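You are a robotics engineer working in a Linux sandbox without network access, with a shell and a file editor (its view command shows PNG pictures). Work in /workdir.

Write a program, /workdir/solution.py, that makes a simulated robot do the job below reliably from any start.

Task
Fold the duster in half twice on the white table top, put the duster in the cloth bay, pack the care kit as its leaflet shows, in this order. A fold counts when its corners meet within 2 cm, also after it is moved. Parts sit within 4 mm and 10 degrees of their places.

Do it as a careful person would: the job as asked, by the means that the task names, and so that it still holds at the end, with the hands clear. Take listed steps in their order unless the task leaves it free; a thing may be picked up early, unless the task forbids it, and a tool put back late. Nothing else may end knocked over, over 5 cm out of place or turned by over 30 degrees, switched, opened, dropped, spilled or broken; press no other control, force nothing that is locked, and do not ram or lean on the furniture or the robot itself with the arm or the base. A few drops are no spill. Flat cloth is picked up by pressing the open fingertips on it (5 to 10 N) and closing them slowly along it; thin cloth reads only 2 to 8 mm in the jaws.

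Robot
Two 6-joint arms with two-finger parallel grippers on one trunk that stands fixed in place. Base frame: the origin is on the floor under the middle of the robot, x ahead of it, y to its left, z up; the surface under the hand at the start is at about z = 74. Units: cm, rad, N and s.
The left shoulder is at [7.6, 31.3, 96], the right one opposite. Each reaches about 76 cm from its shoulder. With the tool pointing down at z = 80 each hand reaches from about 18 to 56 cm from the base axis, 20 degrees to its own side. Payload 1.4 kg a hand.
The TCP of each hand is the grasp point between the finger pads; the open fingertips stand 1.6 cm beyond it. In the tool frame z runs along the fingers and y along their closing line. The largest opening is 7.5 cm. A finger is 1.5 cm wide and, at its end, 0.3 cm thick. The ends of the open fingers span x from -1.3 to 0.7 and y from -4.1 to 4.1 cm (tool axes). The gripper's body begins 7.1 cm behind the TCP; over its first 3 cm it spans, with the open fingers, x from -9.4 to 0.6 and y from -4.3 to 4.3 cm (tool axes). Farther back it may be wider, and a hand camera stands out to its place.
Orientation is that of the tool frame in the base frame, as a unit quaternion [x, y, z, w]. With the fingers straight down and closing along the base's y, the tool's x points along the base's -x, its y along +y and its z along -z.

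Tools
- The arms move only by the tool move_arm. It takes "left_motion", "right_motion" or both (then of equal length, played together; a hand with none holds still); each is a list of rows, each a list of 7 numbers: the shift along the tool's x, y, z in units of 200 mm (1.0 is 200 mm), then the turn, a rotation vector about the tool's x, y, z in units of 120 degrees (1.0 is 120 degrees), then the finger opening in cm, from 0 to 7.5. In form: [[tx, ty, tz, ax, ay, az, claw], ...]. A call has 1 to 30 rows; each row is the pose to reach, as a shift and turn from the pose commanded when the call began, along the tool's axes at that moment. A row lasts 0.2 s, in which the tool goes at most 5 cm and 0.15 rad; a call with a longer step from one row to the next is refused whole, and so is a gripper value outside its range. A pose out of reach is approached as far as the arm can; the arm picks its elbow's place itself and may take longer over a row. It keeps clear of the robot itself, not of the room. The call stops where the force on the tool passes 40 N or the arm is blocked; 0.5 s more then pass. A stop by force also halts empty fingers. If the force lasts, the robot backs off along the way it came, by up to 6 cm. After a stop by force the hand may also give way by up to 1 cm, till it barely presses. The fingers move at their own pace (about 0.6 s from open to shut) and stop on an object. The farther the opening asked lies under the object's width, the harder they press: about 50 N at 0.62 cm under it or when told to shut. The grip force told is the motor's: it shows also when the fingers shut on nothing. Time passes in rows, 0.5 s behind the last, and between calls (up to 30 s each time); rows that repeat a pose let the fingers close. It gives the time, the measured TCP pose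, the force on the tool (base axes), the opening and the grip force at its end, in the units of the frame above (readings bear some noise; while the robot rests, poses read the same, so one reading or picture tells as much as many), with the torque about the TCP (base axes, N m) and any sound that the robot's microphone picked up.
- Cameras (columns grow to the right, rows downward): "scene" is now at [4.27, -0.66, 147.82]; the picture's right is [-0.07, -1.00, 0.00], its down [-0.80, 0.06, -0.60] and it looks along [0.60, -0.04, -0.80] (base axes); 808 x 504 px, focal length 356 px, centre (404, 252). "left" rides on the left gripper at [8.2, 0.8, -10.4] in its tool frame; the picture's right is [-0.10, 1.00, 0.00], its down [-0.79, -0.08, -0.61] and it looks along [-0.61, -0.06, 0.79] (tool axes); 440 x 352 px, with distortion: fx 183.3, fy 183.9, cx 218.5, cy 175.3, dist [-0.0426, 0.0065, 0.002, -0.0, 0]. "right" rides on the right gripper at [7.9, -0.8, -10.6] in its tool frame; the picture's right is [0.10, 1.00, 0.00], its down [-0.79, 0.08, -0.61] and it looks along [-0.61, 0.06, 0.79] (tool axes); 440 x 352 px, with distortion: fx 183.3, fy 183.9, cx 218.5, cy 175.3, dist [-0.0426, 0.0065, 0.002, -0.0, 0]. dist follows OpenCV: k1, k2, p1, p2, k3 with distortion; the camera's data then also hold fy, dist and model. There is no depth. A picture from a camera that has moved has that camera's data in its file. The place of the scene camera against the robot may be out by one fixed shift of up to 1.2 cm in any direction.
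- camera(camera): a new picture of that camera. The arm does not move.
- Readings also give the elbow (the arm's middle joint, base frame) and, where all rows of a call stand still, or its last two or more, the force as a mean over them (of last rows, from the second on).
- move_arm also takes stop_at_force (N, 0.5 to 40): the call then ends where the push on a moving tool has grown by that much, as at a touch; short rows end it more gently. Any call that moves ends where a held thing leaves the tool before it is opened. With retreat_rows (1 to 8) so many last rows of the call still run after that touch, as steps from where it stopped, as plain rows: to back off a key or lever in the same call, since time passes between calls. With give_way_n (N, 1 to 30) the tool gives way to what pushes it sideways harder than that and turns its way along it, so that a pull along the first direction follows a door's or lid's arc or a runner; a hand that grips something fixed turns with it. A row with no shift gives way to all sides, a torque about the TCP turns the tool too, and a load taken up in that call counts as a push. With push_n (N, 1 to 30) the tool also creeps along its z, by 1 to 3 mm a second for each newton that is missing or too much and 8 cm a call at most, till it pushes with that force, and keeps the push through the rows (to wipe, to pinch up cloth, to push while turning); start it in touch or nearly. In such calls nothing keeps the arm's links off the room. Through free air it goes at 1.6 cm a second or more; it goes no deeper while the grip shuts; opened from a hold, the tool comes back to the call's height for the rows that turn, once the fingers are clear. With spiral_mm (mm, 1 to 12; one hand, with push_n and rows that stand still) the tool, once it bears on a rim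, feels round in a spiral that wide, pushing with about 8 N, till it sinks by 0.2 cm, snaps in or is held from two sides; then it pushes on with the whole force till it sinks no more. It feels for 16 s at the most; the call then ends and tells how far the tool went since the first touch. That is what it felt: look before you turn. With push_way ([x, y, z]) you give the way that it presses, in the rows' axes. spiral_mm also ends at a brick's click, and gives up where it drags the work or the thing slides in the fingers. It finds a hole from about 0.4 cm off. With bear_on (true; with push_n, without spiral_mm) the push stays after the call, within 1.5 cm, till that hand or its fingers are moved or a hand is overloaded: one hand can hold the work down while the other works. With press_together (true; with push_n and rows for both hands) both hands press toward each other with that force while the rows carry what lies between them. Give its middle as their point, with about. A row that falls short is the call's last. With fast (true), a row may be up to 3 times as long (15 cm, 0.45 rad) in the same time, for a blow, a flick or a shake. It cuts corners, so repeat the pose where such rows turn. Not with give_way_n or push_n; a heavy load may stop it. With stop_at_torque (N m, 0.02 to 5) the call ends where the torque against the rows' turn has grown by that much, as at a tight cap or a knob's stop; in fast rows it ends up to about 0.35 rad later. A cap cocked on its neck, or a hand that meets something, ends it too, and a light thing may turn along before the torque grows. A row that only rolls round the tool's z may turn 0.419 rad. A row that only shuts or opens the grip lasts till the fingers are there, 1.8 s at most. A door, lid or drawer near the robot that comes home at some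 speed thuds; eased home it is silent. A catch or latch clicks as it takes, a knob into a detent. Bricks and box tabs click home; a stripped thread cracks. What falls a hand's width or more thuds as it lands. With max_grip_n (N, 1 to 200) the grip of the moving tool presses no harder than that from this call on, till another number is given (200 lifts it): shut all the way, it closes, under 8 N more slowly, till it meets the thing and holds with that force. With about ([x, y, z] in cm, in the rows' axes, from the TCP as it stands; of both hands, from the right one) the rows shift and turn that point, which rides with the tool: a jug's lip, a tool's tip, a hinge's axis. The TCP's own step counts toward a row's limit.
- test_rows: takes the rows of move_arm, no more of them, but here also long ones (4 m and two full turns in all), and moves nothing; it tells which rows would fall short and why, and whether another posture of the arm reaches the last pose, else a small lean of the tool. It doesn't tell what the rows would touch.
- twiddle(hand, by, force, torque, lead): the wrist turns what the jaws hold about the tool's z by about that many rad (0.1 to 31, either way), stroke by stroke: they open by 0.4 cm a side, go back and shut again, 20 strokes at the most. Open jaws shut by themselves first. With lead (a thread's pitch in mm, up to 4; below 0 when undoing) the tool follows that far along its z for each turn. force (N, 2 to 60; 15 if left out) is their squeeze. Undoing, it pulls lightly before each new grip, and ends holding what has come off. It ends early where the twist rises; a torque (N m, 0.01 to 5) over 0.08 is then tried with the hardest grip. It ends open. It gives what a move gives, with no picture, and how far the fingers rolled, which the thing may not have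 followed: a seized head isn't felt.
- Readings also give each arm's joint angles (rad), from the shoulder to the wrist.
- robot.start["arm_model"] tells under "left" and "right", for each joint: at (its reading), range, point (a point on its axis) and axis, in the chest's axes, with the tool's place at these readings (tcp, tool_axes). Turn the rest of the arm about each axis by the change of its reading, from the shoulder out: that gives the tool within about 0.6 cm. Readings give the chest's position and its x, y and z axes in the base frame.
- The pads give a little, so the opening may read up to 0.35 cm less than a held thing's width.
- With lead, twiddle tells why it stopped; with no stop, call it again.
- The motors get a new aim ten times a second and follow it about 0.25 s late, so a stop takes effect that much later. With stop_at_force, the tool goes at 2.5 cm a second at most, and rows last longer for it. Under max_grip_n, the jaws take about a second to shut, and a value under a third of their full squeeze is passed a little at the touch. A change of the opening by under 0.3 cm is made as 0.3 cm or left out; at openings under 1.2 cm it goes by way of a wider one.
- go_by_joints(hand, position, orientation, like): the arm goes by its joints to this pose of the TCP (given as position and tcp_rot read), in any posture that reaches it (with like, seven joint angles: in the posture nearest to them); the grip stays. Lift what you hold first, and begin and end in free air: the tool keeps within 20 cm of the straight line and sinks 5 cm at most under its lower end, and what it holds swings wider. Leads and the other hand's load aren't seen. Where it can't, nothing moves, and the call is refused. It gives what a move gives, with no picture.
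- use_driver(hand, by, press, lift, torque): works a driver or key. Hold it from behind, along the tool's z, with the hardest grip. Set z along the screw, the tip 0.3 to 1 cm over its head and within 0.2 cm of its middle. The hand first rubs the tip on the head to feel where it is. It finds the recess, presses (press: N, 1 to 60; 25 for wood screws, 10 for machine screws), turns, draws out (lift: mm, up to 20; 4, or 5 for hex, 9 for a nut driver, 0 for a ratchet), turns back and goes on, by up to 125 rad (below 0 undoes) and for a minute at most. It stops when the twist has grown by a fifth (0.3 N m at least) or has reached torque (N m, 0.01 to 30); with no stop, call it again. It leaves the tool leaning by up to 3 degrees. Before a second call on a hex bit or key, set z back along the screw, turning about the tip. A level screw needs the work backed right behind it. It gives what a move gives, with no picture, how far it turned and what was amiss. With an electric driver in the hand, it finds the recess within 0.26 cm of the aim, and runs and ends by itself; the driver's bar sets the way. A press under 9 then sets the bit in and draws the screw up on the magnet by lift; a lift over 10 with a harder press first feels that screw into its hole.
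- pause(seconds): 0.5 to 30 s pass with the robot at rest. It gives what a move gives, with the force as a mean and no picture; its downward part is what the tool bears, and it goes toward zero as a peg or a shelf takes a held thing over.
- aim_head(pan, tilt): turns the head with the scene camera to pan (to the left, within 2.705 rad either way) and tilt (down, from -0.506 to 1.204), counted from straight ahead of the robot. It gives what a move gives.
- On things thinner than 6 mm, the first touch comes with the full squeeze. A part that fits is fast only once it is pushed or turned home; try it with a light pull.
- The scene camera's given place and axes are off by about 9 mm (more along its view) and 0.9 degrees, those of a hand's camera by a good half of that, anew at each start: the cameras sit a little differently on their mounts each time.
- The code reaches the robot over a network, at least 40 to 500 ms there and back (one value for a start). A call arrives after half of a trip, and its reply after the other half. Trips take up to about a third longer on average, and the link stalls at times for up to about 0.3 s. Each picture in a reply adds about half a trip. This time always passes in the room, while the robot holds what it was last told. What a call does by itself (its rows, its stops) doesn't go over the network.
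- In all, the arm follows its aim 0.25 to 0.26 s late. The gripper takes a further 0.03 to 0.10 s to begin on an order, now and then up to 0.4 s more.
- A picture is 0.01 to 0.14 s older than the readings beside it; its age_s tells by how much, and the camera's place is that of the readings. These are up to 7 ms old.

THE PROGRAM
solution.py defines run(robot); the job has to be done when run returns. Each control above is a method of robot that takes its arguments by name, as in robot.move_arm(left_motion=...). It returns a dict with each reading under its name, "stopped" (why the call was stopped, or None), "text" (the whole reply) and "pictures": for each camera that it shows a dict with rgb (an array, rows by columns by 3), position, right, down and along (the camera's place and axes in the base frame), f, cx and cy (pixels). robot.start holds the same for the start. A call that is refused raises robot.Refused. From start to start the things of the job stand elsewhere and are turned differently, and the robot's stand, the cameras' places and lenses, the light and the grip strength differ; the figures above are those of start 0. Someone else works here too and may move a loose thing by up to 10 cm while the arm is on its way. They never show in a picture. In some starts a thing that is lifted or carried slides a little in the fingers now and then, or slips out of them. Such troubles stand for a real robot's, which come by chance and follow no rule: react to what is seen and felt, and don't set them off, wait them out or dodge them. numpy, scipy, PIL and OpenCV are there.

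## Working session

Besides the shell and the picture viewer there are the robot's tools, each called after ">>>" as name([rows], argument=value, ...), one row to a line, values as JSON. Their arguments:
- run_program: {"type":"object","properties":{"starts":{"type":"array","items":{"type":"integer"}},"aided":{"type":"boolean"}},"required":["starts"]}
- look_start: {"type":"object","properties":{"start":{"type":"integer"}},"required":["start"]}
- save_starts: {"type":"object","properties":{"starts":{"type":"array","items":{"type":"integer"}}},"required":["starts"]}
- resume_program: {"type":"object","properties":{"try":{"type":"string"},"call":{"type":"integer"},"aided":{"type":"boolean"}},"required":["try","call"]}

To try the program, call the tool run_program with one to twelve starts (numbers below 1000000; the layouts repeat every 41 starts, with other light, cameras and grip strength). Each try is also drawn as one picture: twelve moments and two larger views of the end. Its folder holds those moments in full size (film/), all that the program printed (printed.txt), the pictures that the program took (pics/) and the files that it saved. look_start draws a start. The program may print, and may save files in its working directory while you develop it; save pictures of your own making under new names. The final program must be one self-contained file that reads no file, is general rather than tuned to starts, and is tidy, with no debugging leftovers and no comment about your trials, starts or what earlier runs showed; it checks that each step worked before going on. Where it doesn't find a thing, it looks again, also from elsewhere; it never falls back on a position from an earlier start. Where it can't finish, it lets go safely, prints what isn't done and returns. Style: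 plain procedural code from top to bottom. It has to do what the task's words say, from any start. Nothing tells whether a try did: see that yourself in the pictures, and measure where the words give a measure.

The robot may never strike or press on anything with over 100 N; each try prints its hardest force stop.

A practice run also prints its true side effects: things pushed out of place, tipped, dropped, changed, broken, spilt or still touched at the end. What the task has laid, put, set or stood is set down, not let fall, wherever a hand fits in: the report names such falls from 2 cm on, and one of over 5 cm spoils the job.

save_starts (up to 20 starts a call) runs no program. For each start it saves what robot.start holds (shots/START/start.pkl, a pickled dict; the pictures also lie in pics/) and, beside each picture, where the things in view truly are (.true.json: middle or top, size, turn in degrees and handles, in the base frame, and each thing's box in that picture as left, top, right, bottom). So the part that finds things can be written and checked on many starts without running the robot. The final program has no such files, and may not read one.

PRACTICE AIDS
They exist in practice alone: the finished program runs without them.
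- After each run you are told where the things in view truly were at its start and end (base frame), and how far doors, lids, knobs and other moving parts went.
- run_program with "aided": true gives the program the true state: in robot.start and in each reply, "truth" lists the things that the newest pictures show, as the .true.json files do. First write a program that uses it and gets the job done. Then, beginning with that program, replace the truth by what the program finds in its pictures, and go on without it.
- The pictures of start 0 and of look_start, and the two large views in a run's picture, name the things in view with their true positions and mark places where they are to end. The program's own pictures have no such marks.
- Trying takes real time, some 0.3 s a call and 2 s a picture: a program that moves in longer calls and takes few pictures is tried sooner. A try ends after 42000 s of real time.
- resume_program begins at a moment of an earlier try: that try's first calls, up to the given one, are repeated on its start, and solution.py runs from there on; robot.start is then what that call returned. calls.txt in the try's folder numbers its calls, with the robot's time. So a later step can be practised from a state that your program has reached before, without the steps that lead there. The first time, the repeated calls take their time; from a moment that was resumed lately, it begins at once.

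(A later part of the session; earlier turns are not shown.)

```bash
cd /workdir; cat dev/a_core.py
```

```text
"""Folds the duster twice, puts it in the cloth bay and packs the care kit."""
import math
import re

import cv2
import numpy as np
from scipy.optimize import linear_sum_assignment
from scipy.spatial import cKDTree
from scipy.spatial.transform import Rotation

# Lengths are in cm and angles in rad. Poses are (position, axes) in the base frame, corrected by the calibration.
TABLE_Z = 74.0
OPEN = 7.5
UP = np.array([0.0, 0.0, 1.0])
SIDE = {"left": 1.0, "right": -1.0}
TIP = np.array([0.0, 0.0, 1.6])
FINGERS_DOWN = np.diag([-1.0, 1.0, -1.0])

# The arms' build: a yaw joint on a column, three pitch joints, a side joint and a roll joint.
# The columns stand on a plate, given by its front left top corner.
BASE = {"left": np.array([6.0, 30.0, 96.0]), "right": np.array([6.0, -30.0, 96.0])}
PLATE = np.array([16.3, 46.0, 86.0])
WRIST_IN_TOOL = np.array([-4.4, 0.0, -16.64])
UPPER, FORE, WRIST_LINK, SHOULDER_OUT, FORE_BEND = 26.4, 25.22, 7.39, 2.0, 0.2404
LOW = np.array([-2.58, -1.53, 0.55, -1.535, -1.535, -2.059])
HIGH = np.array([2.58, 2.05, 3.054, 1.535, 1.535, 2.059])

S = {}


class Failed(Exception):
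    """A step could not be done."""


# ---------------------------------------------------------------- geometry

def rot(v):
    return cv2.Rodrigues(np.array(v, float))[0]


def rotvec(m):
    return Rotation.from_matrix(m).as_rotvec()


def norm(v):
    return float(np.linalg.norm(v))


def unit(v):
    v = np.asarray(v, float)
    return v / (np.linalg.norm(v, axis=-1, keepdims=True) + 1e-12)


def wrap(angle, period=2 * math.pi):
    return (angle + period / 2) % period - period / 2


def at(xy, z):
    return np.array([xy[0], xy[1], z], float)


def heading(angle):
    return np.array([math.cos(angle), math.sin(angle)])


def angle_of(v):
    return math.atan2(v[1], v[0])


def left_of(v):
    return np.array([-v[1], v[0]])


def chain(a, b):
    return a[0] + a[1] @ b[0], a[1] @ b[1]


def inverse(a):
    return -a[1].T @ a[0], a[1].T


def raised(pose, height):
    return pose[0] + UP * height, pose[1]


def turned(pose, angle):
    return pose[0], pose[1] @ rot([0, 0, angle])


def nudged(pose, change):
    return pose[0] + change[:3], rot(change[3:6]) @ pose[1]


def robust_fit(errors, x, spread, scales):
    """Finds the x near zero (within about spread) that makes most of the errors small; scales narrow down."""
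    x, spread = np.array(x, float), np.asarray(spread, float)
    for scale in scales:
        error = errors(x)
        slope = np.stack([(errors(x + 1e-5 * step) - error) / 1e-5 for step in np.eye(len(x))], 1)
        change = np.zeros(len(x))
        for _ in range(6):
            weighted = slope.T / (scale ** 2 + (error + slope @ change) ** 2)
            change = -np.linalg.solve(weighted @ slope + np.diag(spread ** -2), weighted @ error + x / spread ** 2)
        x += change
    return x


# ---------------------------------------------------------------- the arms' kinematics

def tool(yaw=0.0, pitch=0.0, roll=0.0):
    """Fingers down, then leaning towards the heading yaw by pitch; they close across that heading."""
    return rot([0, 0, yaw]) @ rot([0, -pitch, 0]) @ rot([roll, 0, 0]) @ FINGERS_DOWN


def bearing(hand, p):
    return angle_of(np.asarray(p, float)[:2] - BASE[hand][:2])


def wrist_axes(angles):
    return rot([0, angles[0] - math.pi, 0]) @ rot([angles[1], 0, 0]) @ FINGERS_DOWN @ rot([0, 0, angles[2]])


def wrist_angles(hand, p, R):
    local = rot([0, 0, -bearing(hand, p + R @ WRIST_IN_TOOL)]) @ R
    z = local[:, 2]
    link = unit([z[0], 0, z[2]])
    x = np.array([link[2], 0, -link[0]])
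    return np.array([math.atan2(link[0], link[2]) % (2 * math.pi), math.asin(np.clip(z[1], -1, 1)),
                     math.atan2(np.cross(x, local[:, 0]) @ z, x @ local[:, 0])])


def wrist_pose(hand, p, angles):
    local = wrist_axes(angles)
    across = -(local @ WRIST_IN_TOOL)[1] / max(norm((p - BASE[hand])[:2]), 1e-6)
    return rot([0, 0, bearing(hand, p) - math.asin(np.clip(across, -1, 1))]) @ local


def joints_for(hand, p, R):
    w = p + R @ WRIST_IN_TOOL - BASE[hand]
    aim, side, roll = wrist_angles(hand, p, R)
    out = norm(w[:2]) - WRIST_LINK * math.sin(aim) - SHOULDER_OUT
    high = w[2] - WRIST_LINK * math.cos(aim)
    bend = math.acos(np.clip((out ** 2 + high ** 2 - UPPER ** 2 - FORE ** 2) / (2 * UPPER * FORE), -1, 1))
    shoulder = math.atan2(out, high) - math.atan2(FORE * math.sin(bend), UPPER + FORE * math.cos(bend))
    elbow = bend + FORE_BEND
    return np.array([angle_of(w), shoulder, elbow, wrap(aim - shoulder - elbow), side, roll])


def pose_for(hand, q):
    links = ((UPPER, q[1]), (FORE, q[1] + q[2] - FORE_BEND), (WRIST_LINK, q[1] + q[2] + q[3]))
    wrist = [SHOULDER_OUT + sum(size * math.sin(a) for size, a in links), 0,
             sum(size * math.cos(a) for size, a in links)]
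    turn = rot([0, 0, q[0]])
    R = turn @ wrist_axes([q[1] + q[2] + q[3], q[4], q[5]])
    return BASE[hand] + turn @ wrist - R @ WRIST_IN_TOOL, R


def true_pose(hand, read):
    """Where the tool really is when the motors read this pose."""
    fix = S["fix"][hand]
    return chain(chain(fix["base"], pose_for(hand, joints_for(hand, *read) + fix["joints"])), fix["tool"])


def motor_joints(hand, p, R):
    fix = S["fix"][hand]
    return joints_for(hand, *chain(chain(inverse(fix["base"]), (p, R)), inverse(fix["tool"]))) - fix["joints"]


def margin(hand, p, R):
    """How far the nearest joint is from its limit at this pose; below zero it is out of reach."""
    q = motor_joints(hand, p, R)
    return float(min((q - LOW).min(), (HIGH - q).min()))


# ---------------------------------------------------------------- moving

def note(reply):
    S["last"] = reply
    for hand in SIDE:
        S["read"][hand] = (np.array(reply[hand + "_position"], float),
                           Rotation.from_quat(reply[hand + "_tcp_rot"]).as_matrix())
        S["pose"][hand] = true_pose(hand, S["read"][hand])
    return reply


def resync(*hands):
    """Takes the pose that a hand has reached as the one commanded."""
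    for hand in hands:
        S["sent"][hand], S["aim"][hand] = S["read"][hand], S["pose"][hand]


def gap(hand):
    return S["last"][hand + "_finger_gap"]


def row_of(step, opening):
    return [float(v) for v in (*step[0] / 20, *rotvec(step[1]) / math.radians(120), opening)]


def play(frames, **options):
    """Runs rows given as {hand: (position, axes, opening)}; tells whether all of them ran in full."""
    for first in range(0, len(frames), 30):
        chunk = frames[first:first + 30]
        motions, sent = {}, {}
        for hand in chunk[0]:
            motions[hand + "_motion"] = []
            for p, R, opening in (frame[hand] for frame in chunk):
                sent[hand] = pose_for(hand, motor_joints(hand, p, R))
                motions[hand + "_motion"].append(row_of(chain(inverse(S["sent"][hand]), sent[hand]), opening))
        reply = note(S["robot"].move_arm(**motions, **options))
        whole = not reply["stopped"] and "hand out of reach" not in reply["text"]
        for hand, (p, R, opening) in chunk[-1].items():
            S["grip"][hand], S["sent"][hand], S["aim"][hand] = opening, sent[hand], (p, R)
            if not whole or "push_n" in options or norm(p - S["pose"][hand][0]) > 6:
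                resync(hand)
        if not whole:
            print("   PLAY", reply["stopped"], [l for l in reply["text"].split("\n") if "out of reach" in l])  # DEV
            return False
    return True


def rows_through(frames, step=4.6):
    """Fills in rows between frames so that no hand passes the limits of a row."""
    last = {hand: S["aim"][hand] for hand in frames[0]}
    rows = []
    for frame in frames:
        turns = {hand: rotvec(last[hand][1].T @ frame[hand][1]) for hand in frame}
        count = max(1, *(math.ceil(max(norm(frame[hand][0] - last[hand][0]) / step, norm(turns[hand]) / 0.135))
                         for hand in frame))
        for share in np.arange(1, count + 1) / count:
            rows.append({hand: (last[hand][0] + (p - last[hand][0]) * share,
                                last[hand][1] @ rot(turns[hand] * share), opening)
                         for hand, (p, _, opening) in frame.items()})
        last = {hand: frame[hand][:2] for hand in frame}
    return rows


def reachable_pose(hand, p, angles):
    """The pose with these wrist angles, the fingers leaning outwards as much as the reach needs."""
    for lean in np.arange(0, 1.5, 0.02):
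        R = wrist_pose(hand, p, angles - [lean, 0, 0])
        if margin(hand, p, R) > 0.02:
            return R
    return wrist_pose(hand, p, angles)


def frames_along(ways, step=4.0):
    """Frames that take each hand through its list of (position, axes); the hands pass their way points together."""
    last = {hand: (S["aim"][hand][0], wrist_angles(hand, *S["aim"][hand])) for hand in ways}
    frames = []
    for goals in zip(*ways.values()):
        goals = {hand: (p, wrist_angles(hand, p, R)) for hand, (p, R) in zip(ways, goals)}
        count = max(1, *(math.ceil(max(norm(p - last[hand][0]) / step, np.abs(a - last[hand][1]).max() / 0.115))
                         for hand, (p, a) in goals.items()))
        for share in np.arange(1, count + 1) / count:
            frame = {}
            for hand, (p, angles) in goals.items():
                p0, angles0 = last[hand]
                between = p0 + (p - p0) * share
                frame[hand] = (between, reachable_pose(hand, between, angles0 + (angles - angles0) * share),
                               S["grip"][hand])
            frames.append(frame)
        last = goals
    return frames


def travel(ways, step=4.0, **options):
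    return play(rows_through(frames_along(ways, step)), **options)


def accepted(ways):
    """Asks the robot whether the hands could take the last two poses of their ways without meeting the robot itself."""
    motions = {hand + "_motion": [row_of(chain(inverse(S["sent"][hand]), pose_for(hand, motor_joints(hand, *pose))),
                                         S["grip"][hand]) for pose in way] for hand, way in ways.items()}
    short = " ".join(re.findall(r"fall short: row ([\d, ]+)", S["robot"].test_rows(**motions)["text"]))
    return all(int(row) < len(way) - 1 for row in re.findall(r"\d+", short) for way in ways.values())


def has_room(hand, pose, spare=0.7):
    """Whether the hand keeps clear of the robot's own body at this pose, with some room to spare."""
    p, R = pose
    return p[0] > 30 or accepted({hand: [(p + [10, 0, 8], R), (p + [0, 0, 3], R), (p - [spare, 0, 0], R)]})


def with_room(hand, pose):
    """The same pose, moved as far ahead as it takes to clear the robot's own body."""
    return next(moved for moved in ((pose[0] + [ahead, 0, 0], pose[1]) for ahead in range(0, 32, 2))
                if has_room(hand, moved))


def straight(hand, p, R=None, step=3.0, rest=0, **options):
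    """Moves in a straight line without changing the lean for the sake of reach."""
    frame = {hand: (np.asarray(p, float), S["aim"][hand][1] if R is None else R, S["grip"][hand])}
    return play(rows_through([frame], step) + [frame] * rest, **options)


def set_grip(hands, openings, **options):
    return play([{hand: (*S["aim"][hand], opening) for hand in hands} for opening in openings], **options)


def park(*hands):
    """Lifts the hands and takes them to the sides, out of the scene camera's way."""
    ways = {}
    for hand in hands:
        p, R = S["aim"][hand]
        rest = (np.array([22.0, 52.0 * SIDE[hand], 100.0]), tool(0.9 * SIDE[hand], 0.1))
        if norm(p - rest[0]) > 3:
            up = with_room(hand, (at(p, max(p[2], 94.0)), R))
            ways[hand] = [up, (np.array([max(up[0][0], 30.0), up[0][1], up[0][2]]), R) if abs(p[1]) < 44 else up, rest]
    if ways and not travel(ways):
        for hand, way in ways.items():
            if not travel({hand: [(S["aim"][hand][0] + [6, 0, 3], S["aim"][hand][1]), way[-1]]}):
                regain_posture(hand, way[-1])


def regain_posture(hand, pose):
    """Takes an arm that is stuck, as with its elbow bent the wrong way, to this pose by its joints."""
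    q = motor_joints(hand, *pose)
    p, R = pose_for(hand, q)
    try:
        note(S["robot"].go_by_joints(hand=hand, position=p.tolist(), like=np.insert(q, 2, 0.0).tolist(),
                                     orientation=Rotation.from_matrix(R).as_quat().tolist()))
    except S["robot"].Refused as refusal:
        print("The arm cannot be moved by its joints:", refusal)
    resync(hand)


# ---------------------------------------------------------------- cameras

def camera_of(shot):
    axes = np.array([shot["right"], shot["down"], shot["along"]], float).T
    return {"pose": (np.array(shot["position"], float), Rotation.from_matrix(axes).as_matrix()),
            "f": np.array([shot["f"], shot.get("fy", shot["f"])], float),
            "c": np.array([shot["cx"], shot["cy"]], float),
            "dist": np.array(shot.get("dist", np.zeros(5)), float), "rgb": np.asarray(shot["rgb"], np.uint8)}


def raw_picture(name):
    reply = S["robot"].camera(camera=name)
    S["truth"] = {t["name"]: t for t in reply.get("truth", [])}  # DEV
    return dict(camera_of(reply["pictures"][name]), name=name, gap=gap(name) if name in SIDE else None)


def calibrated(cam):
    """The same picture with the camera's true pose; of a hand's camera also with the tool's pose at that moment."""
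    fix = S["fix"][cam["name"]]
    if cam["name"] == "scene":
        return dict(cam, pose=nudged(cam["pose"], fix))
    held_at = true_pose(cam["name"], chain(cam["pose"], inverse(fix["told mount"])))
    return dict(cam, pose=chain(held_at, fix["mount"]), tool=held_at)


def picture(name):
    return calibrated(raw_picture(name))


def distort(xy, k):
    x, y = xy[..., 0], xy[..., 1]
    r2 = np.minimum(x * x + y * y, 3.5)
    radial = 1 + r2 * (k[0] + r2 * (k[1] + r2 * k[4]))
    return np.stack([x * radial + 2 * k[2] * x * y + k[3] * (r2 + 2 * x * x),
                     y * radial + k[2] * (r2 + 2 * y * y) + 2 * k[3] * x * y], -1)


def project(cam, points):
    q = (np.asarray(points, float) - cam["pose"][0]) @ cam["pose"][1]
    return distort(q[..., :2] / np.maximum(q[..., 2:], 0.01), cam["dist"]) * cam["f"] + cam["c"]


def sights(cam, pixels):
    """The unit rays through these pixels in the camera's own axes."""
    seen = (np.asarray(pixels, float) - cam["c"]) / cam["f"]
    xy = seen.copy()
    for _ in range(8):
        xy += seen - distort(xy, cam["dist"])
    return unit(np.concatenate([xy, np.ones_like(xy[..., :1])], -1))


def on_plane(cam, pixels, z):
    p, R = cam["pose"]
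    rays = sights(cam, pixels) @ R.T
    return p + rays * ((z - p[2]) / np.minimum(rays[..., 2], -1e-3))[..., None]


def sample(image, pixels, outside=None):
    """The image's values at these pixels; beyond its border outside, or else the border's."""
    pixels = np.clip(pixels, -1e4, 1e4).astype(np.float32)
    flat = pixels.reshape(-1, 2)
    padded = np.zeros((-(-len(flat) // 256) * 256, 2), np.float32)
    padded[:len(flat)] = flat
    border = cv2.BORDER_REPLICATE if outside is None else cv2.BORDER_CONSTANT
    values = cv2.remap(image, padded.reshape(-1, 256, 2), None, cv2.INTER_LINEAR, borderMode=border,
                       borderValue=[outside or 0] * 4)
    return values.reshape(-1, *image.shape[2:])[:len(flat)].reshape(pixels.shape[:-1] + image.shape[2:])
```

```bash
cd /workdir; cat dev/e_cloth.py
```

```text
# ---------------------------------------------------------------- seeing the duster

CLOTH = 28.5
CLOTH_Z = TABLE_Z + 0.15
SPACING = 0.25


def cloth_mask(view):
    """Which pixels show the orange duster."""
    view = leaving_out(view, [placed(PARTS[name]["edges"][0], pose) for name, pose in S["parts"].items()])
    red, yellow, _ = np.moveaxis(cv2.GaussianBlur(view["tones"], (0, 0), 0.6), -1, 0)
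    core = cv2.morphologyEx(np.uint8((red > 0.27) & (red < 0.72) & (yellow > 0.52)), cv2.MORPH_OPEN, np.ones((2, 2)))
    return cv2.dilate(core, np.ones((5, 5))) * (red + yellow > 0.55) * view["free"]


def cloth_outline(view, middle, reach, z=CLOTH_Z):
    """The duster's outline on the level z within reach of middle, anticlockwise in even steps; or None."""
    steps = np.arange(-reach, reach, 0.125)
    places = np.stack(np.broadcast_arrays(middle[0] + steps, middle[1] + steps[:, None], z), -1)
    on_table = (np.abs(places[..., :2] - S["table"]) < TABLE_HALF + 2).all(-1)
    covered = sample(np.float32(cloth_mask(view)), project(view, places), 0) * on_table
    contours = cv2.findContours(np.uint8(cv2.GaussianBlur(covered, (0, 0), 1.0) > 0.45), cv2.RETR_EXTERNAL,
                                cv2.CHAIN_APPROX_NONE)[0]
    largest = max(contours, key=cv2.contourArea, default=None)
    if largest is None or cv2.contourArea(largest) < 12 * 64:
        return None
    points = places[largest[:, 0, 1], largest[:, 0, 0], :2]
    points = points if cv2.contourArea(largest, oriented=True) > 0 else points[::-1]
    points = sum(np.roll(points, shift, 0) for shift in (-1, 0, 1)) / 3
    way = np.append(0, np.cumsum(np.linalg.norm(np.diff(points, axis=0), axis=1)))
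    return np.stack([np.interp(np.arange(0, way[-1], SPACING), way, column) for column in points.T], 1)


def area_of(outline):
    return cv2.contourArea(np.float32(outline))


def see_cloth(tag=""):
    """The duster's outline from the head; if it does not show there, from the hands that are free."""
    view = look("scene")
    outline = cloth_outline(view, S["zone"] + [14, 0], 45)
    top(tag, view, outline)  # DEV
    for hand in SIDE:
        if outline is None and not any(map(has_cloth, SIDE)):
            views = overviews(at(S["zone"] + [8, 20 * SIDE[hand]], TABLE_Z), hand)
            outlines = [cloth_outline(view, S["zone"] + [14, 0], 45) for view in views]
            outline = max((one for one in outlines if one is not None), key=area_of, default=None)
    if outline is None:
        raise Failed("the duster is not to be found")
    return outline


def corner_at(outline, index):
    """The corner at this point of the outline: its tip, the way into the cloth, and a flaw below 1 if it is square."""
    lines, rough = [], 0.0
    for way in (1, -1):
        leg = outline[(index + way * np.arange(3, 19)) % len(outline)]
        _, sizes, axes = np.linalg.svd(leg - leg.mean(0), full_matrices=False)
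        lines.append((leg.mean(0), axes[0] * np.sign(axes[0] @ (leg[-1] - leg[0]))))
        rough = max(rough, sizes[1] / 4)
    (a, along_a), (b, along_b) = lines
    angle = wrap(angle_of(along_b) - angle_of(along_a))
    tip, inward = outline[index], heading(angle_of(along_a) + angle % (2 * math.pi) / 2)
    if not 0.6 < angle < 2.5:
        return {"tip": tip, "inward": inward, "flaw": 9.0}
    crossing = a + along_a * np.linalg.solve(np.column_stack([along_a, -along_b]), b - a)[0]
    flaw = norm([(angle - math.pi / 2) / 0.5, rough / 0.25, max(0.0, norm(crossing - tip) - 0.2) / 0.9])
    return {"tip": (tip + crossing) / 2 if flaw < 1 else tip, "inward": inward, "flaw": flaw}


def corners_of(outline):
    """The corners at all points where the outline sticks out."""
    ahead, behind = np.roll(outline, -8, 0) - outline, outline - np.roll(outline, 8, 0)
    bend = np.arctan2(behind[:, 0] * ahead[:, 1] - behind[:, 1] * ahead[:, 0], (ahead * behind).sum(1))
    sharpest = np.max([np.roll(bend, shift) for shift in range(-7, 8)], 0)
    return [dict(corner_at(outline, i), index=i) for i in np.nonzero((bend == sharpest) & (bend > 0.6))[0]]


def hems_of(outline):
    """The straight stretches that begin at a square corner: their points anticlockwise, and which ends are square."""
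    square, hems = [corner for corner in corners_of(outline) if corner["flaw"] < 1.3], []
    for corner in square:
        for way in (1, -1):
            leg, count = outline[(corner["index"] + way * np.arange(122)) % len(outline)], 0
            for k in range(40, len(leg), 2):
                chord = unit(leg[k] - leg[3])
                if np.abs((leg[3:k] - leg[3]) @ left_of(chord)).max() > 0.6 + 0.06 * k * SPACING or \
                        unit(leg[k] - leg[k - 8]) @ chord < 0.75:
                    break
                count = k
            if count:
                far = next((one for one in square if one is not corner and norm(one["tip"] - leg[count]) < 2.5), None)
                hems.append({"points": leg[:count + 1][::way], "ends": (corner, far)[::way]})
    return hems


def corner_in(view, corner, reach, z=CLOTH_Z):
    """Fits a right angle to the duster in a close picture, within reach of this corner. Gives it, or None."""
    steps = np.arange(-reach - 6, reach + 6, 0.1)
    pixels = project(view, np.stack(np.broadcast_arrays(corner["tip"][0] + steps, corner["tip"][1] + steps[:, None], z), -1))
    free = sample(view["free"], pixels, 0)
    inside = cv2.GaussianBlur((2 * sample(np.float32(cloth_mask(view)), pixels, 0) - 1) * free, (0, 0), 2.0)
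    shifts, best = grid((-reach, -reach), (reach, reach), 0.1), (0.55, None)
    lengths, depths = grid((0.8, -0.75), (4.4, 0.75), 0.3).T
    for turn in np.arange(-0.36, 0.37, 0.06):
        a, b = (heading(angle_of(corner["inward"]) + turn + side * math.pi / 4) for side in (1, -1))
        probes = np.vstack([np.outer(lengths, a) + np.outer(depths, b), np.outer(lengths, b) + np.outer(depths, a)])
        scores = (sample(inside, (shifts[:, None] + probes - steps[0]) / 0.1) * np.tile(np.sign(depths), 2)).mean(1)
        scores -= 0.02 * np.linalg.norm(shifts, axis=1) + 0.05 * abs(turn)
        if scores.max() > best[0]:
            best = (scores.max(), dict(corner, tip=corner["tip"] + shifts[scores.argmax()], inward=unit(a + b)))
    found = best[1] or corner  # DEV
    keep(view, view["name"] + "_corner", [at(found["tip"] + 3 * k * heading(angle_of(found["inward"]) + s * math.pi / 4), z) for k in (0, 1) for s in (1, -1)])  # DEV
    print("corner", view["name"], "%.2f" % best[0], corner["tip"], found["tip"] - corner["tip"], "%.2f" % wrap(angle_of(found["inward"]) - angle_of(corner["inward"])), near_corner(found["tip"]))  # DEV
    return best[1]


def rectangle_of(outline):
    """The rectangle round an outline: its middle, the side's direction nearest to the left, the sizes along and across."""
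    middle, sizes, angle = cv2.minAreaRect(np.float32(outline))
    along = heading(wrap(math.radians(angle) - math.pi / 2, math.pi / 2) + math.pi / 2)
    swapped = int(abs(along @ heading(math.radians(angle))) < 0.5)
    return np.array(middle), along, sizes[swapped], sizes[1 - swapped]


# ---------------------------------------------------------------- holding the duster

# A scoop has one fingertip on the table this far outside an edge and the other on the cloth this far inside.
OUTSIDE, DEPTH = 1.2, 4.0
# The hands face each other over the edge that they hold, this far in from its corners.
FROM_CORNER, FACING_PITCH = 2.4, 0.2
FROM_EDGE = 1.8


class LostHold(Exception):
    """The duster is not in the fingers as it should be."""


def has_cloth(hand):
    return S["grip"][hand] == 0 and gap(hand) > 0.07


def tip_of(hand):
    return placed(TIP, S["pose"][hand])


def holding(hand, spot, height, R, towards=None):
    """The pose with the fingertips at this height over spot, leaning outwards as far as the reach needs."""
    tip = at(spot, TABLE_Z + height)
    axis = at(left_of(heading(bearing(hand, spot)) if towards is None else towards), 0)
    for lean in np.arange(0, 1.2, 0.04):
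        leant = rot(-lean * axis) @ R
        if margin(hand, tip - leant @ TIP, leant) > 0.1:
            break
    return tip - leant @ TIP, leant


def pinching(hand, spot, yaws, pitch):
    """The first pose with both fingertips on spot, closing across one of yaws and clear of everything; or None."""
    things = obstacles(("duster",))
    for yaw in yaws:
        for lean in sorted(np.arange(-0.5, 0.75, 0.1), key=lambda lean: abs(lean - pitch - 0.01)):
            R = tool(yaw, lean)
            pose = (at(spot, TABLE_Z + 0.7 * abs(math.sin(lean))) - R @ TIP, R)
            if min(margin(hand, *raised(pose, up)) for up in (0, 5)) > 0.08 and \
                    clearance(placed(hand_points(5.5), raised(pose, 0.3)), things) > 0.6 and has_room(hand, pose):
                return pose
    return None


def fit_together(poses):
    """Whether both hands can take these poses, and the ones a little higher, without meeting each other."""
    clouds = [placed(hand_points(5.5), poses[hand]) for hand in SIDE]
    nearer = 0.5 * unit(poses["right"][0] - poses["left"][0])
    ways = {hand: [(poses[hand][0] + nearer * side * inward + UP * up, poses[hand][1])
                   for inward, up in ((-20, 6), (1, 4), (1, 0.5))] for hand, side in SIDE.items()}
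    return cKDTree(clouds[0]).query(clouds[1])[0].min() > 2.5 and accepted(ways)


def press(frames, force):
    """Runs the rows with the fingertips pressed on what lies under them."""
    down = np.mean([R.T @ -UP for _, R, _ in frames[0].values()], 0)
    return play(frames, push_n=force, push_way=[float(v) for v in unit(down)])


def pinch(poses, opening, inward=None, force=6):
    """Pinches up the cloth under these poses and lifts it a little. Where a hand has an inward direction, its finger
    on that side keeps its place. A pressed arm gives outwards, so it is drawn back by as much."""
    play(rows_through([{hand: (*raised(pose, up), opening) for hand, pose in poses.items()} for up in (3.0, 1.2, 0.8)], 3.0))
    behind = {hand: np.clip(S["aim"][hand][0] - S["pose"][hand][0], -0.8, 0.8) for hand in poses}
    play([{hand: (p + behind[hand] * [1, 1, 0.5] + UP * 0.5, R, opening) for hand, (p, R) in poses.items()}] * 2)
    down = {hand: tip_of(hand) - placed(TIP, pose) for hand, pose in poses.items()}  # DEV
    for waits, sag in ((5, 0.018), (1, 0.0), (1, 0.0)):
        opening = min(opening, max(map(gap, poses)))
        openings = [opening] * waits + list(np.arange(opening - 0.4, 0.5, -0.4)) + [0] * 2
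        frames = [{} for _ in openings]
        for hand in poses:
            p, R = S["aim"][hand]
            back, along = sag * (BASE[hand] - p)[:2], (inward or {}).get(hand, np.zeros(2))
            for k, now in enumerate(openings):
                shift = back * np.clip((k - 1) / 4, 0, 1) + along * (opening - now) / 2
                frames[k][hand] = (p + at(shift, -0.04 * (k + 1)), R, float(now))
        if press(frames, force):
            break
    S["grip"].update({hand: 0 for hand in poses})
    got = {hand: tip_of(hand) - placed(TIP, pose) for hand, pose in poses.items()}  # DEV
    play(rows_through([{hand: (*raised(S["aim"][hand], 4.0), 0) for hand in poses}] * 2, 2.0))
    resync(*poses)
    for hand in poses: print("   pinch", hand, placed(TIP, poses[hand])[:2], "down", down[hand], "got", got[hand], "gap", gap(hand), near_corner(tip_of(hand)[:2]))  # DEV


def hover(hand, pose, opening):
    """Takes the open hand to just over this pose."""
    S["grip"][hand] = opening
    if pose is None or not go_over(hand, raised(pose, 5.0)):
        raise LostHold


def carry_cloth(ways, step=3.0):
    """Takes the hands that hold the duster along their ways."""
    whole = travel(ways, step)
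    if not whole and all(map(has_cloth, ways)):
        travel({hand: way[-1:] for hand, way in ways.items()}, step)
    if not all(map(has_cloth, ways)):
        raise LostHold


def abreast(stations, span):
    """The ways of both hands, facing each other, through stations (x from the zone's near end, height)."""
    pitch = max(FACING_PITCH, 1.05 - 0.045 * span)
    return {hand: [holding(hand, S["zone"] + [x, side * span / 2], height, tool(-side * math.pi / 2, pitch), heading(0))
                   for x, height in stations] for hand, side in SIDE.items()}


def let_go(*hands):
    """Opens the fingers close over the table and lifts them off the cloth."""
    play([{hand: (*raised(S["aim"][hand], 0.05 * k), opening) for hand in hands}
          for k, opening in enumerate([0.6, 1.2, 1.8, 2.4, 3.0, 3.0], 1)])
    travel({hand: [raised(S["aim"][hand], 7.0)] for hand in hands}, step=2.5)


def withdraw():
    """Takes both hands up and apart, then out of the head's view."""
    travel({hand: [(S["aim"][hand][0] + [max(0.0, 28 - S["aim"][hand][0][0]), 8 * side, 7], S["aim"][hand][1])]
            for hand, side in SIDE.items() if abs(S["aim"][hand][0][1]) < 40} or {"left": [S["aim"]["left"]]})
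    park("left", "right")


def lay_aside():
    """After a mishap: lays down in the zone what a hand still holds, and takes the hands away."""
    resync(*SIDE)
    holders = [hand for hand in SIDE if has_cloth(hand)]
    if len(holders) == 2:
        travel(abreast([(2, 20), (20, 2)], max(13.0, norm(tip_of("left") - tip_of("right")) - 1)))
    for hand in SIDE:
        if hand not in holders:
            S["grip"][hand] = 3.0
            if S["aim"][hand][0][2] < 97 or abs(S["aim"][hand][0][1]) < 40:
                straight(hand, S["aim"][hand][0] + [0, 6 * SIDE[hand], 6])
            park(hand)
    if len(holders) == 1 and tip_of(holders[0])[2] > TABLE_Z + 5:
        travel({holders[0]: trailing_way(holders[0])})
    if holders:
        let_go(*holders)
    withdraw()


# ---------------------------------------------------------------- spreading the duster

def trailing_way(hand):
    """A way that lifts the duster off the table and draws it across the zone, so that its farthest corner trails."""
    side, here = SIDE[hand], tip_of(hand)[:2]
    first, last = S["zone"] + [7, -16 * side], S["zone"] + [14, 18 * side]
    way = [(here, 8), (0.6 * here + 0.4 * (S["zone"] + [12, 0]), 28), (first + [2, 6 * side], 39), (first, 39),
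           (0.9 * first + 0.1 * last, 34), (0.1 * first + 0.9 * last, 4), (last, 2)]
    return [holding(hand, spot, height, tool(-0.7 * side, 0.3)) for spot, height in way]


def laying(length, end):
    """Stations (way gone, height) that lay out cloth hanging by this length, down to the height end."""
    return [(0, length + 2), (1.5, length - 1.5), (5, length - 2.5), (length + 4 - end, end + 0.5), (length + 6 - end, end)]


def hem_holds(outline):
    """Ways to take a straight stretch near both its ends, as (merit, {hand: (spot, yaws)})."""
    holds = []
    for hem in hems_of(outline):
        ends = []
        for way, corner in zip((1, -1), hem["ends"]):
            leg, k = hem["points"][::way], round((FROM_CORNER if corner else 3.0) / SPACING)
            along = unit(leg[k + 14] - leg[k - 4])
            ends.append((leg[k] + left_of(along) * way * 2.8, angle_of(along) + np.array([0, 0.3, -0.3, 0.6, -0.6])))
        merit = 12 + sum(4 - 1.5 * corner["flaw"] for corner in hem["ends"] if corner)
        holds.append((merit + norm(ends[0][0] - ends[1][0]), dict(zip(SIDE, ends))))
    return holds


def end_holds(outline):
    """Ways to take two points that stick out, the farther apart, the squarer and the nearer the better."""
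    corners, middle, holds = corners_of(outline), outline.mean(0), []
    for pair in ((a, b) for a in corners for b in corners if norm(a["tip"] - b["tip"]) > 17):
        ends = []
        for corner, other in (pair, pair[::-1]):
            along = unit(other["tip"] - corner["tip"])
            inward = unit(corner["inward"] + 0.3 * along)
            ends.append((corner["tip"] + 2.7 * inward, [angle_of(inward + weight * along) for weight in (0.5, 2, 9)]))
        merit = min(norm(pair[0]["tip"] - pair[1]["tip"]), 30) - sum(
            4 * min(corner["flaw"], 1.5) + 0.3 * (corner["tip"] - middle)[0] for corner in pair)
        holds.append((merit, dict(zip(SIDE, ends))))
    return holds


def take_at(hand, pose):
    """Pinches up the duster at this pose, if the hand's camera still shows it there."""
    spot = placed(TIP, pose)[:2]
    for opening in (5.2, 6.0, 7.0):
        hover(hand, pose, opening) if opening < 6 else straight(hand, *raised(pose, 5.0))
        view = look(hand)
        pixels = project(view, np.column_stack([grid(spot - 3.5, spot + 3.5, 0.5), np.full(225, CLOTH_Z + 0.5)]))
        if sample(np.float32(cloth_mask(view)), pixels, 0).sum() < 0.15 * sample(view["free"], pixels, 0).sum():
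            break
        pinch({hand: pose}, opening)
        if has_cloth(hand):
            return
        S["grip"][hand] = opening
    raise LostHold


def lift_between(x, length, span):
    """Lifts the duster by both hands till it hangs free at this distance from the zone's near end."""
    here = (tip_of("left") + tip_of("right"))[0] / 2 - S["zone"][0]
    carry_cloth(abreast([(0.7 * here + 0.3 * x, 14), (0.1 * here + 0.9 * x, length + 3), (x, length + 3)], span))


def lay_out():
    """Lifts the duster by both hands, draws it taut between them and lays it down going away from the robot."""
    span, length = max(norm(tip_of("left") - tip_of("right")) - 1, 13.0), CLOTH - 1
    lift_between(-2, length, span)
    while span - norm(tip_of("left") - tip_of("right")) < 1.2 and span < 40:
        span += 2.5
        carry_cloth(abreast([(-2, length + 3)], span))
    span = norm(tip_of("left") - tip_of("right"))
    print("taut at", round(span, 1), gap("left"), gap("right"), [near_corner(tip_of(h)[:2]) for h in SIDE], tr())  # DEV
    carry_cloth(abreast([(x - 2, height) for x, height in laying(length - 6 * (span > 31), 2.0)], span))
    spare = see_cloth("laid")[:, 0].min() - S["zone"][0] - 2
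    if spare > 5 and tip_of("left")[0] > 50:
        length = max(length - 6 * (span > 31) - spare, 12.0)
        lift_between(-2, length, span)
        carry_cloth(abreast([(x - 2, height) for x, height in laying(length, 2.0)], span))
    let_go("left", "right")


def spread_more(outline, chance):
    """Takes the duster at two places and lays it out between them; chance varies the choice. Where no two places
    are in reach, one hand draws it across the zone."""
    holds = [(merit + chance * S["dice"].normal(), hold) for merit, hold in hem_holds(outline) + end_holds(outline)]
    for merit, hold in sorted(holds, key=lambda entry: -entry[0]):
        between = hold["left"][0] - hold["right"][0]
        if norm(between) > 12.5 and unit(between)[1] > 0.5:
            pitch = max(FACING_PITCH, 1.05 - 0.045 * norm(between))
            poses = {hand: pinching(hand, *hold[hand], pitch) for hand in SIDE}
            if all(poses.values()) and fit_together(poses):
                top("hold", pts=[hold[hand][0] for hand in SIDE], outline=outline); print("HOLD %.1f" % merit, len(hold["left"][1]))  # DEV
                for hand in SIDE:
                    take_at(hand, poses[hand])
                return lay_out()
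    middle = outline.mean(0)
    for end in sorted(corners_of(outline), key=lambda end: chance * S["dice"].normal() - norm(end["tip"] - middle)):
        inward = unit(end["inward"] + unit(middle - end["tip"]))
        for hand in sorted(SIDE, key=lambda hand: norm(end["tip"] - BASE[hand][:2]) + 15 * SIDE[hand] * inward[1]):
            pose = pinching(hand, end["tip"] + 2.7 * inward, angle_of(inward) + np.array([0, 0.5, -0.5, math.pi, 1, -1]), 0.1)
            if pose is not None:
                top("trail", pts=[placed(TIP, pose)[:2]], outline=outline)  # DEV
                take_at(hand, pose)
                carry_cloth({hand: trailing_way(hand)}, 3.5)
                return let_go(hand)
    raise Failed("the duster lies out of reach")


# ---------------------------------------------------------------- folding

def near_edge(outline):
    """The square corners, by hand, at both ends of a whole edge that faces the robot; or None."""
    for hem in hems_of(outline):
        if all(hem["ends"]) and max(corner["flaw"] for corner in hem["ends"]) < 1.1:
            between = hem["ends"][0]["tip"] - hem["ends"][1]["tip"]
            if CLOTH - 3.5 < norm(between) < CLOTH + 1.5 and unit(between)[1] > 0.65:
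                return dict(zip(SIDE, hem["ends"]))
    return None


def scooping(hand, corner, pitch):
    """The pose for scooping up the edge that faces the robot next to this corner, and the way into the cloth."""
    along, inward = (heading(angle_of(corner["inward"]) + turn * SIDE[hand]) for turn in (-math.pi / 4, math.pi / 4))
    spot = corner["tip"] + along * FROM_CORNER + inward * (DEPTH - OUTSIDE) / 2
    return pinching(hand, spot, [angle_of(along)], pitch), inward


def scoop_edge(corners, pitch, z=CLOTH_Z, force=6):
    """Both hands scoop up the edge between these corners; their cameras aim them."""
    for hand, corner in corners.items():
        hover(hand, scooping(hand, corner, pitch)[0], DEPTH + OUTSIDE)
    hands = list(SIDE)
    for _ in range(3):
        seen = {hand: corner_in(look(hand), corners[hand], 2.5, z) for hand in hands}
        plans = {hand: corner and scooping(hand, corner, pitch) for hand, corner in seen.items()}
        if not all(plan and plan[0] for plan in plans.values()):
            break
        pinch({hand: pose for hand, (pose, _) in plans.items()}, DEPTH + OUTSIDE,
              {hand: inward for hand, (_, inward) in plans.items()}, force)
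        hands = [hand for hand in SIDE if not has_cloth(hand)]
        if not hands:
            return
        play(rows_through([{hand: (*raised(plans[hand][0], 5.0), DEPTH + OUTSIDE) for hand in hands}] * 3))
    raise LostHold


def side_hems(outline, corners):
    """By hand the direction of the side edge that begins at its corner, if both are straight to beyond the middle."""
    sides = {}
    for hand, side in SIDE.items():
        leg = outline[(corners[hand]["index"] - int(side) * np.arange(4, 72)) % len(outline)]
        sides[hand] = unit(leg[-20:].mean(0) - leg[:20].mean(0))
        if np.abs((leg - leg.mean(0)) @ left_of(sides[hand])).max() > 0.6:
            return None
    across = corners["left"]["tip"] - corners["right"]["tip"]
    square = all(abs(along @ unit(across)) < 0.09 for along in sides.values())
    return sides if square and norm(across) > CLOTH - 1.3 else None


def middle_pinch(hand, tip, along, far_hand):
    """The pose for pinching up the middle line at the side edge that runs along from this corner's tip."""
    inward = -SIDE[hand] * left_of(along)
    spot = tip + along * CLOTH / 2 + inward * FROM_EDGE
    return pinching(hand, spot, [angle_of(-inward if hand == far_hand else inward)], 0.2 if hand == far_hand else 0.0)


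def unroll(way, low):
    """Lets go of a crease that was laid down going this way: the leading fingers open, the others stroke it flat."""
    start = {hand: raised(S["aim"][hand], TABLE_Z + low - tip_of(hand)[2]) for hand in way}
    steps = [(0, 0)] * 2 + [(opening / 2, opening) for opening in (0.7, 1.4, 2.1, 2.8, 2.8)]
    steps += [(1.4 + ahead, 2.8) for ahead in np.arange(0.7, 3.6, 0.7)]
    play([{hand: (p + at(way[hand] * ahead, 0), R, opening) for hand, (p, R) in start.items()} for ahead, opening in steps])
    travel({hand: [raised(S["aim"][hand], 6.0)] for hand in way}, 2.5)


def first_fold(corners, sides):
    """Lifts the flat duster by its middle line, turns it in the air and lays it down as a strip that points ahead,
    with the crease on the right. Tells whether the hands could reach it."""
    for far_hand in sorted(SIDE, key=lambda hand: -SIDE[hand] * (corners["left"]["tip"] + corners["right"]["tip"])[1]):
        poses = {hand: middle_pinch(hand, corners[hand]["tip"], sides[hand], far_hand) for hand in SIDE}
        if all(poses.values()) and fit_together(poses):
            break
    else:
        return False
    for hand in SIDE:
        hover(hand, poses[hand], 5.2)
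    hands = list(SIDE)
    for _ in range(2):
        seen = {hand: corner_in(look(hand), corners[hand], 1.5) for hand in hands}
        aims = {hand: corner and middle_pinch(hand, corner["tip"], sides[hand], far_hand) for hand, corner in seen.items()}
        if not all(aims.values()):
            raise LostHold
        pinch(aims, 5.2)
        poses.update(aims)
        hands = [hand for hand in SIDE if not has_cloth(hand)]
        if not hands:
            break
        play(rows_through([{hand: (*raised(poses[hand], 5.0), 5.2) for hand in hands}] * 3))
    ends = [placed(TIP, poses[hand])[:2] for hand in SIDE]
    middle, across, span = (ends[0] + ends[1]) / 2, ends[0] - ends[1], norm(ends[0] - ends[1])
    turn = wrap(-SIDE[far_hand] * math.pi / 2 + math.pi / 2 - angle_of(across))
    crease = np.array([S["zone"][0] + CLOTH / 2, 4 * SIDE[far_hand] - CLOTH / 4])
    length = CLOTH / 2 - 2.6
    hang = np.array([min(crease[0], 38.0), crease[1] + length + 4])

    def ways(stations):
        return {hand: [holding(hand, spot + side * span / 2 * heading(angle_of(across) + share * turn), height,
                               rot([0, 0, share * turn]) @ poses[hand][1], heading(0) if share > 0.6 else None)
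                       for spot, height, share in stations] for hand, side in SIDE.items()}

    carry_cloth(ways([(middle, length + 3, 0)]), 2.0)
    for hand in SIDE: watch(hand, "hang")  # DEV
    carry_cloth(ways([(middle + share * (hang - middle), length + 3, share) for share in np.linspace(0.1, 1, 10)]
                     + [([crease[0], hang[1]], length + 2.5, 1)] * 4), 2.0)
    for hand in SIDE: watch(hand, "turned")  # DEV
    carry_cloth(ways([([crease[0], hang[1] - gone], height, 1) for gone, height in
                      ((1.5, length - 1), (length + 2, 2.0), (length + 4, 1.2))]), 1.5)
    for hand in SIDE: watch(hand, "down")  # DEV
    unroll({hand: heading(-math.pi / 2) for hand in SIDE}, 0.8)
    for hand in SIDE: watch(hand, "free")  # DEV
    return True


# ---------------------------------------------------------------- the cloth's place

def choose_zone():
    """The middle of the near end of the patch of table on which the duster is spread."""
    x, y = S["table"]
    S["zone"] = np.array([max(25.0, x - 31), max(y + 1.5, -7.0)])


def in_zone(spots, extra=0.0):
    x, y = (spots - S["zone"]).T
    return (x < 40 + extra) & (y < 25 + extra)


def note_duster(outline):
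    (x, y), sizes, angle = cv2.minAreaRect(np.float32(outline))
    S["duster"] = ((np.array([x, y, TABLE_Z]), rot([0, 0, math.radians(angle)])), np.append(sizes, 4.4) / 2, False)


def clear_zone():
    """Stands the parts that are in the duster's way farther to the left."""
    for _ in range(16):
        check_parts()
        extra = {name: 5.0 if name == "bottle" else PARTS[name]["size"][0] / 2 - 1 for name in S["parts"]}
        names = [name for name, pose in S["parts"].items() if in_zone(pose[0][:2], extra[name])]
        names.sort(key=lambda name: (name != "bottle", norm(S["parts"][name][0][:2] - BASE["left"][:2])))
        if not any(shift_part("left", name, S["zone"] + [8, 40], lambda spots: ~in_zone(spots, extra[name] + 1.5))
                   for name in names):
            print("zone left with", names)  # DEV
            break
        park("left")
```

>>> resume_program(try="050_start11", call=292, aided=true)

```text
start 11: the program ran to its end; ended at 650 s after 86 calls; force stops 0; side effects: none; picture: runs/052_start11/film.png
truly, at the start (base frame, cm): duster middle [52.4, -10.5, 76.5], its own corners [[47.9, -13.5, 74.1], [56.0, -19.0, 74.1], [47.2, -16.3, 78.2], [48.5, 1.3, 74.1]], 22% lying open; white table top top [56.0, -12.0, 74.0], turned -90.0 degrees; cloth bay top [49.5, -44.5, 74.4], turned -90.0 degrees; worktop oil bottle middle [30.3, 18.4, 79.6], turned 161.0 degrees; green beeswax tin middle [56.3, 16.6, 76.3], turned 119.0 degrees; touch up pot middle [37.6, 0.8, 76.9], turned 123.0 degrees; cork block middle [27.1, 9.8, 77.7], turned 121.0 degrees; brown filler stick middle [44.5, 14.9, 77.0], turned -80.0 degrees; white filler stick middle [51.9, 28.7, 77.0], turned 129.0 degrees; black filler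 stick middle [38.8, 24.9, 77.0], turned -58.0 degrees; yellow filler stick middle [68.0, 16.4, 77.0], turned -164.0 degrees; care kit caddy middle [43.1, -44.5, 75.7], turned -90.0 degrees; folded shorts middle [41.0, 68.8, 76.4], turned -89.0 degrees; folded shorts middle [40.4, 67.9, 74.8], turned -91.0 degrees
truly, at the end (base frame, cm): duster middle [42.8, -6.4, 74.3], its own corners [[31.2, -21.3, 74.1], [53.7, -21.8, 75.1], [56.9, 7.4, 74.6], [29.5, 8.0, 74.6]], 89% lying open; white table top top [56.0, -12.0, 74.0], turned -90.0 degrees; cloth bay top [49.5, -44.5, 74.4], turned -90.0 degrees; green beeswax tin middle [55.3, 38.3, 76.3], turned 143.0 degrees; touch up pot middle [30.0, 22.2, 76.9], turned 148.0 degrees; brown filler stick middle [29.9, 40.3, 77.0], turned -65.0 degrees; white filler stick middle [51.9, 28.7, 77.0], turned 129.0 degrees; yellow filler stick middle [68.0, 16.4, 77.0], turned -164.0 degrees; care kit caddy middle [43.1, -44.5, 75.7], turned -90.0 degrees; care kit leaflet middle [75.3, -36.4, 87.3], turned -90.0 degrees
```

```bash
cd /workdir; cat runs/052_start11/log.txt | cut -c1-330
```

```text
 472.6 TRIAL 5.2 6 0 0
 472.6    left free 0.1 (-0.01, -0.3) press 0.7 (0.26, 6.5) [ 0.    0.08 -0.02] shut 0.4 (0.04, 7.1) 0.0 near 12.2 far 16.0 was 28.6
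 472.6    right free -0.1 (0.02, 0.1) press 0.6 (0.26, 7.9) [-0.03 -0.08  0.26] shut 1.1 (0.05, 7.7) 0.18 near 12.4 far 10.9 was 28.1
 479.9    after [24.0, 29.3, 28.8, 29.4, 40.0, 38.8] (0.95, 75.8)
 491.0 TRIAL 5.2 6 0 1
 491.0    left free 0.8 (-0.02, 0.9) press 1.6 (0.2, 5.9) [-0.23 -0.03  0.09] shut 0.7 (0.01, 7.5) 0.18 near 12.3 far 13.1 was 28.8
 491.0    right free 0.7 (0.01, 1.2) press 1.8 (0.27, 7.2) [-0.06 -0.04  0.3 ] shut 0.5 (0.05, 9.1) 0.21 near 14.2 far 7.8 was 23.9
 498.8    after [23.6, 29.1, 27.6, 29.3, 39.0, 38.6] (0.91, 76.4)
 513.8 TRIAL 4.2 6 0 1
 513.8    left free 0.6 (0.0, 0.4) press 1.6 (0.19, 7.9) [-0.1  -0.12  0.06] shut 0.0 (0.01, 7.8) 0.18 near 12.8 far 13.2 was 27.6
 513.8    right free 0.1 (0.03, 0.6) press 1.6 (0.18, 6.1) [-0.09 -0.14  0.29] shut 0.0 (0.05, 8.5) 0.21 near 14.1 far 8.1 was 23.5
 538.9    after [23.4, 29.0, 27.6, 29.3, 38.9, 38.6] (0.9, 76.4)
 550.0 TRIAL 4.2 9 0 0
 550.0    left free 0.1 (0.02, 0.7) press 1.1 (0.31, 8.9) [-0.19 -0.18 -0.01] shut 1.6 (0.07, 10.5) 0.18 near 12.4 far 13.0 was 27.6
 550.0    right free 1.3 (-0.01, 0.0) press 2.0 (0.3, 9.1) [ 0.1  -0.08  0.31] shut 2.4 (0.08, 11.7) 0.18 near 14.5 far 8.7 was 23.4
 556.4    after [24.5, 29.2, 26.7, 29.4, 39.3, 38.4] (0.9, 76.5)
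 566.3    PLAY stopped in row 13 (left hand): the held thing left the tool; the commanded pose is now the measured one []
 566.3 TRIAL 4.2 9 0 1
 566.3    left free 0.5 (0.03, 0.1) press 1.4 (0.25, 8.2) [-0.05 -0.04  0.02] shut -0.1 (0.0, 0.4) 0.6 near 12.8 far 12.5 was 26.7
 566.3    right free 0.8 (0.02, -0.9) press 2.1 (0.25, 8.5) [ 0.07 -0.07  0.29] shut 0.6 (-0.01, -0.3) 0.51 near 12.9 far 8.7 was 24.4
 574.2    after [21.2, 29.2, 26.6, 29.5, 38.0, 37.5] (0.86, 76.4)
 584.3 TRIAL 4.2 6 2 0
 584.3    left free -1.5 (-0.05, 0.1) press -0.4 (-0.05, 5.8) [-0.06  0.04 -0.03] shut -0.0 (0.01, 7.0) 0.18 near 12.5 far 12.7 was 26.6
 584.3    right free -1.2 (0.03, -0.8) press 0.4 (0.15, 5.5) [ 0.06 -0.16  0.27] shut 0.7 (0.05, 8.0) 0.18 near 15.3 far 6.7 was 21.2
 590.4    after [21.9, 29.4, 26.9, 29.3, 38.1, 38.0] (0.88, 76.6)
 605.3 TRIAL 4.2 6 -2 0
 605.3    left free 1.6 (0.01, -0.5) press 3.5 (0.18, 6.5) [-0.25 -0.04  0.17] shut 4.1 (0.02, 8.7) 0.18 near 12.5 far 13.1 was 26.9
 605.3    right free 2.9 (0.03, -0.5) press 4.3 (0.19, 8.3) [-0.02 -0.12  0.41] shut 4.3 (0.04, 7.3) 0.0 near 14.8 far 9.8 was 21.9
 611.3    after [22.1, 29.4, 27.3, 29.3, 38.4, 38.2] (0.88, 76.5)
 632.0 TRIAL 5.2 9 0 0
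 632.0    left free 0.2 (-0.01, -0.2) press 1.8 (0.21, 6.4) [-0.02  0.05  0.06] shut 2.5 (0.01, 10.6) 0.18 near 12.4 far 13.0 was 27.3
 632.0    right free 1.2 (0.01, 0.4) press 2.1 (0.3, 9.8) [ 0.06 -0.09  0.37] shut 1.7 (0.07, 10.6) 0.0 near 14.6 far 10.3 was 22.1
 649.6    after [22.5, 29.4, 27.4, 29.4, 38.5, 38.4] (0.89, 75.8)
```

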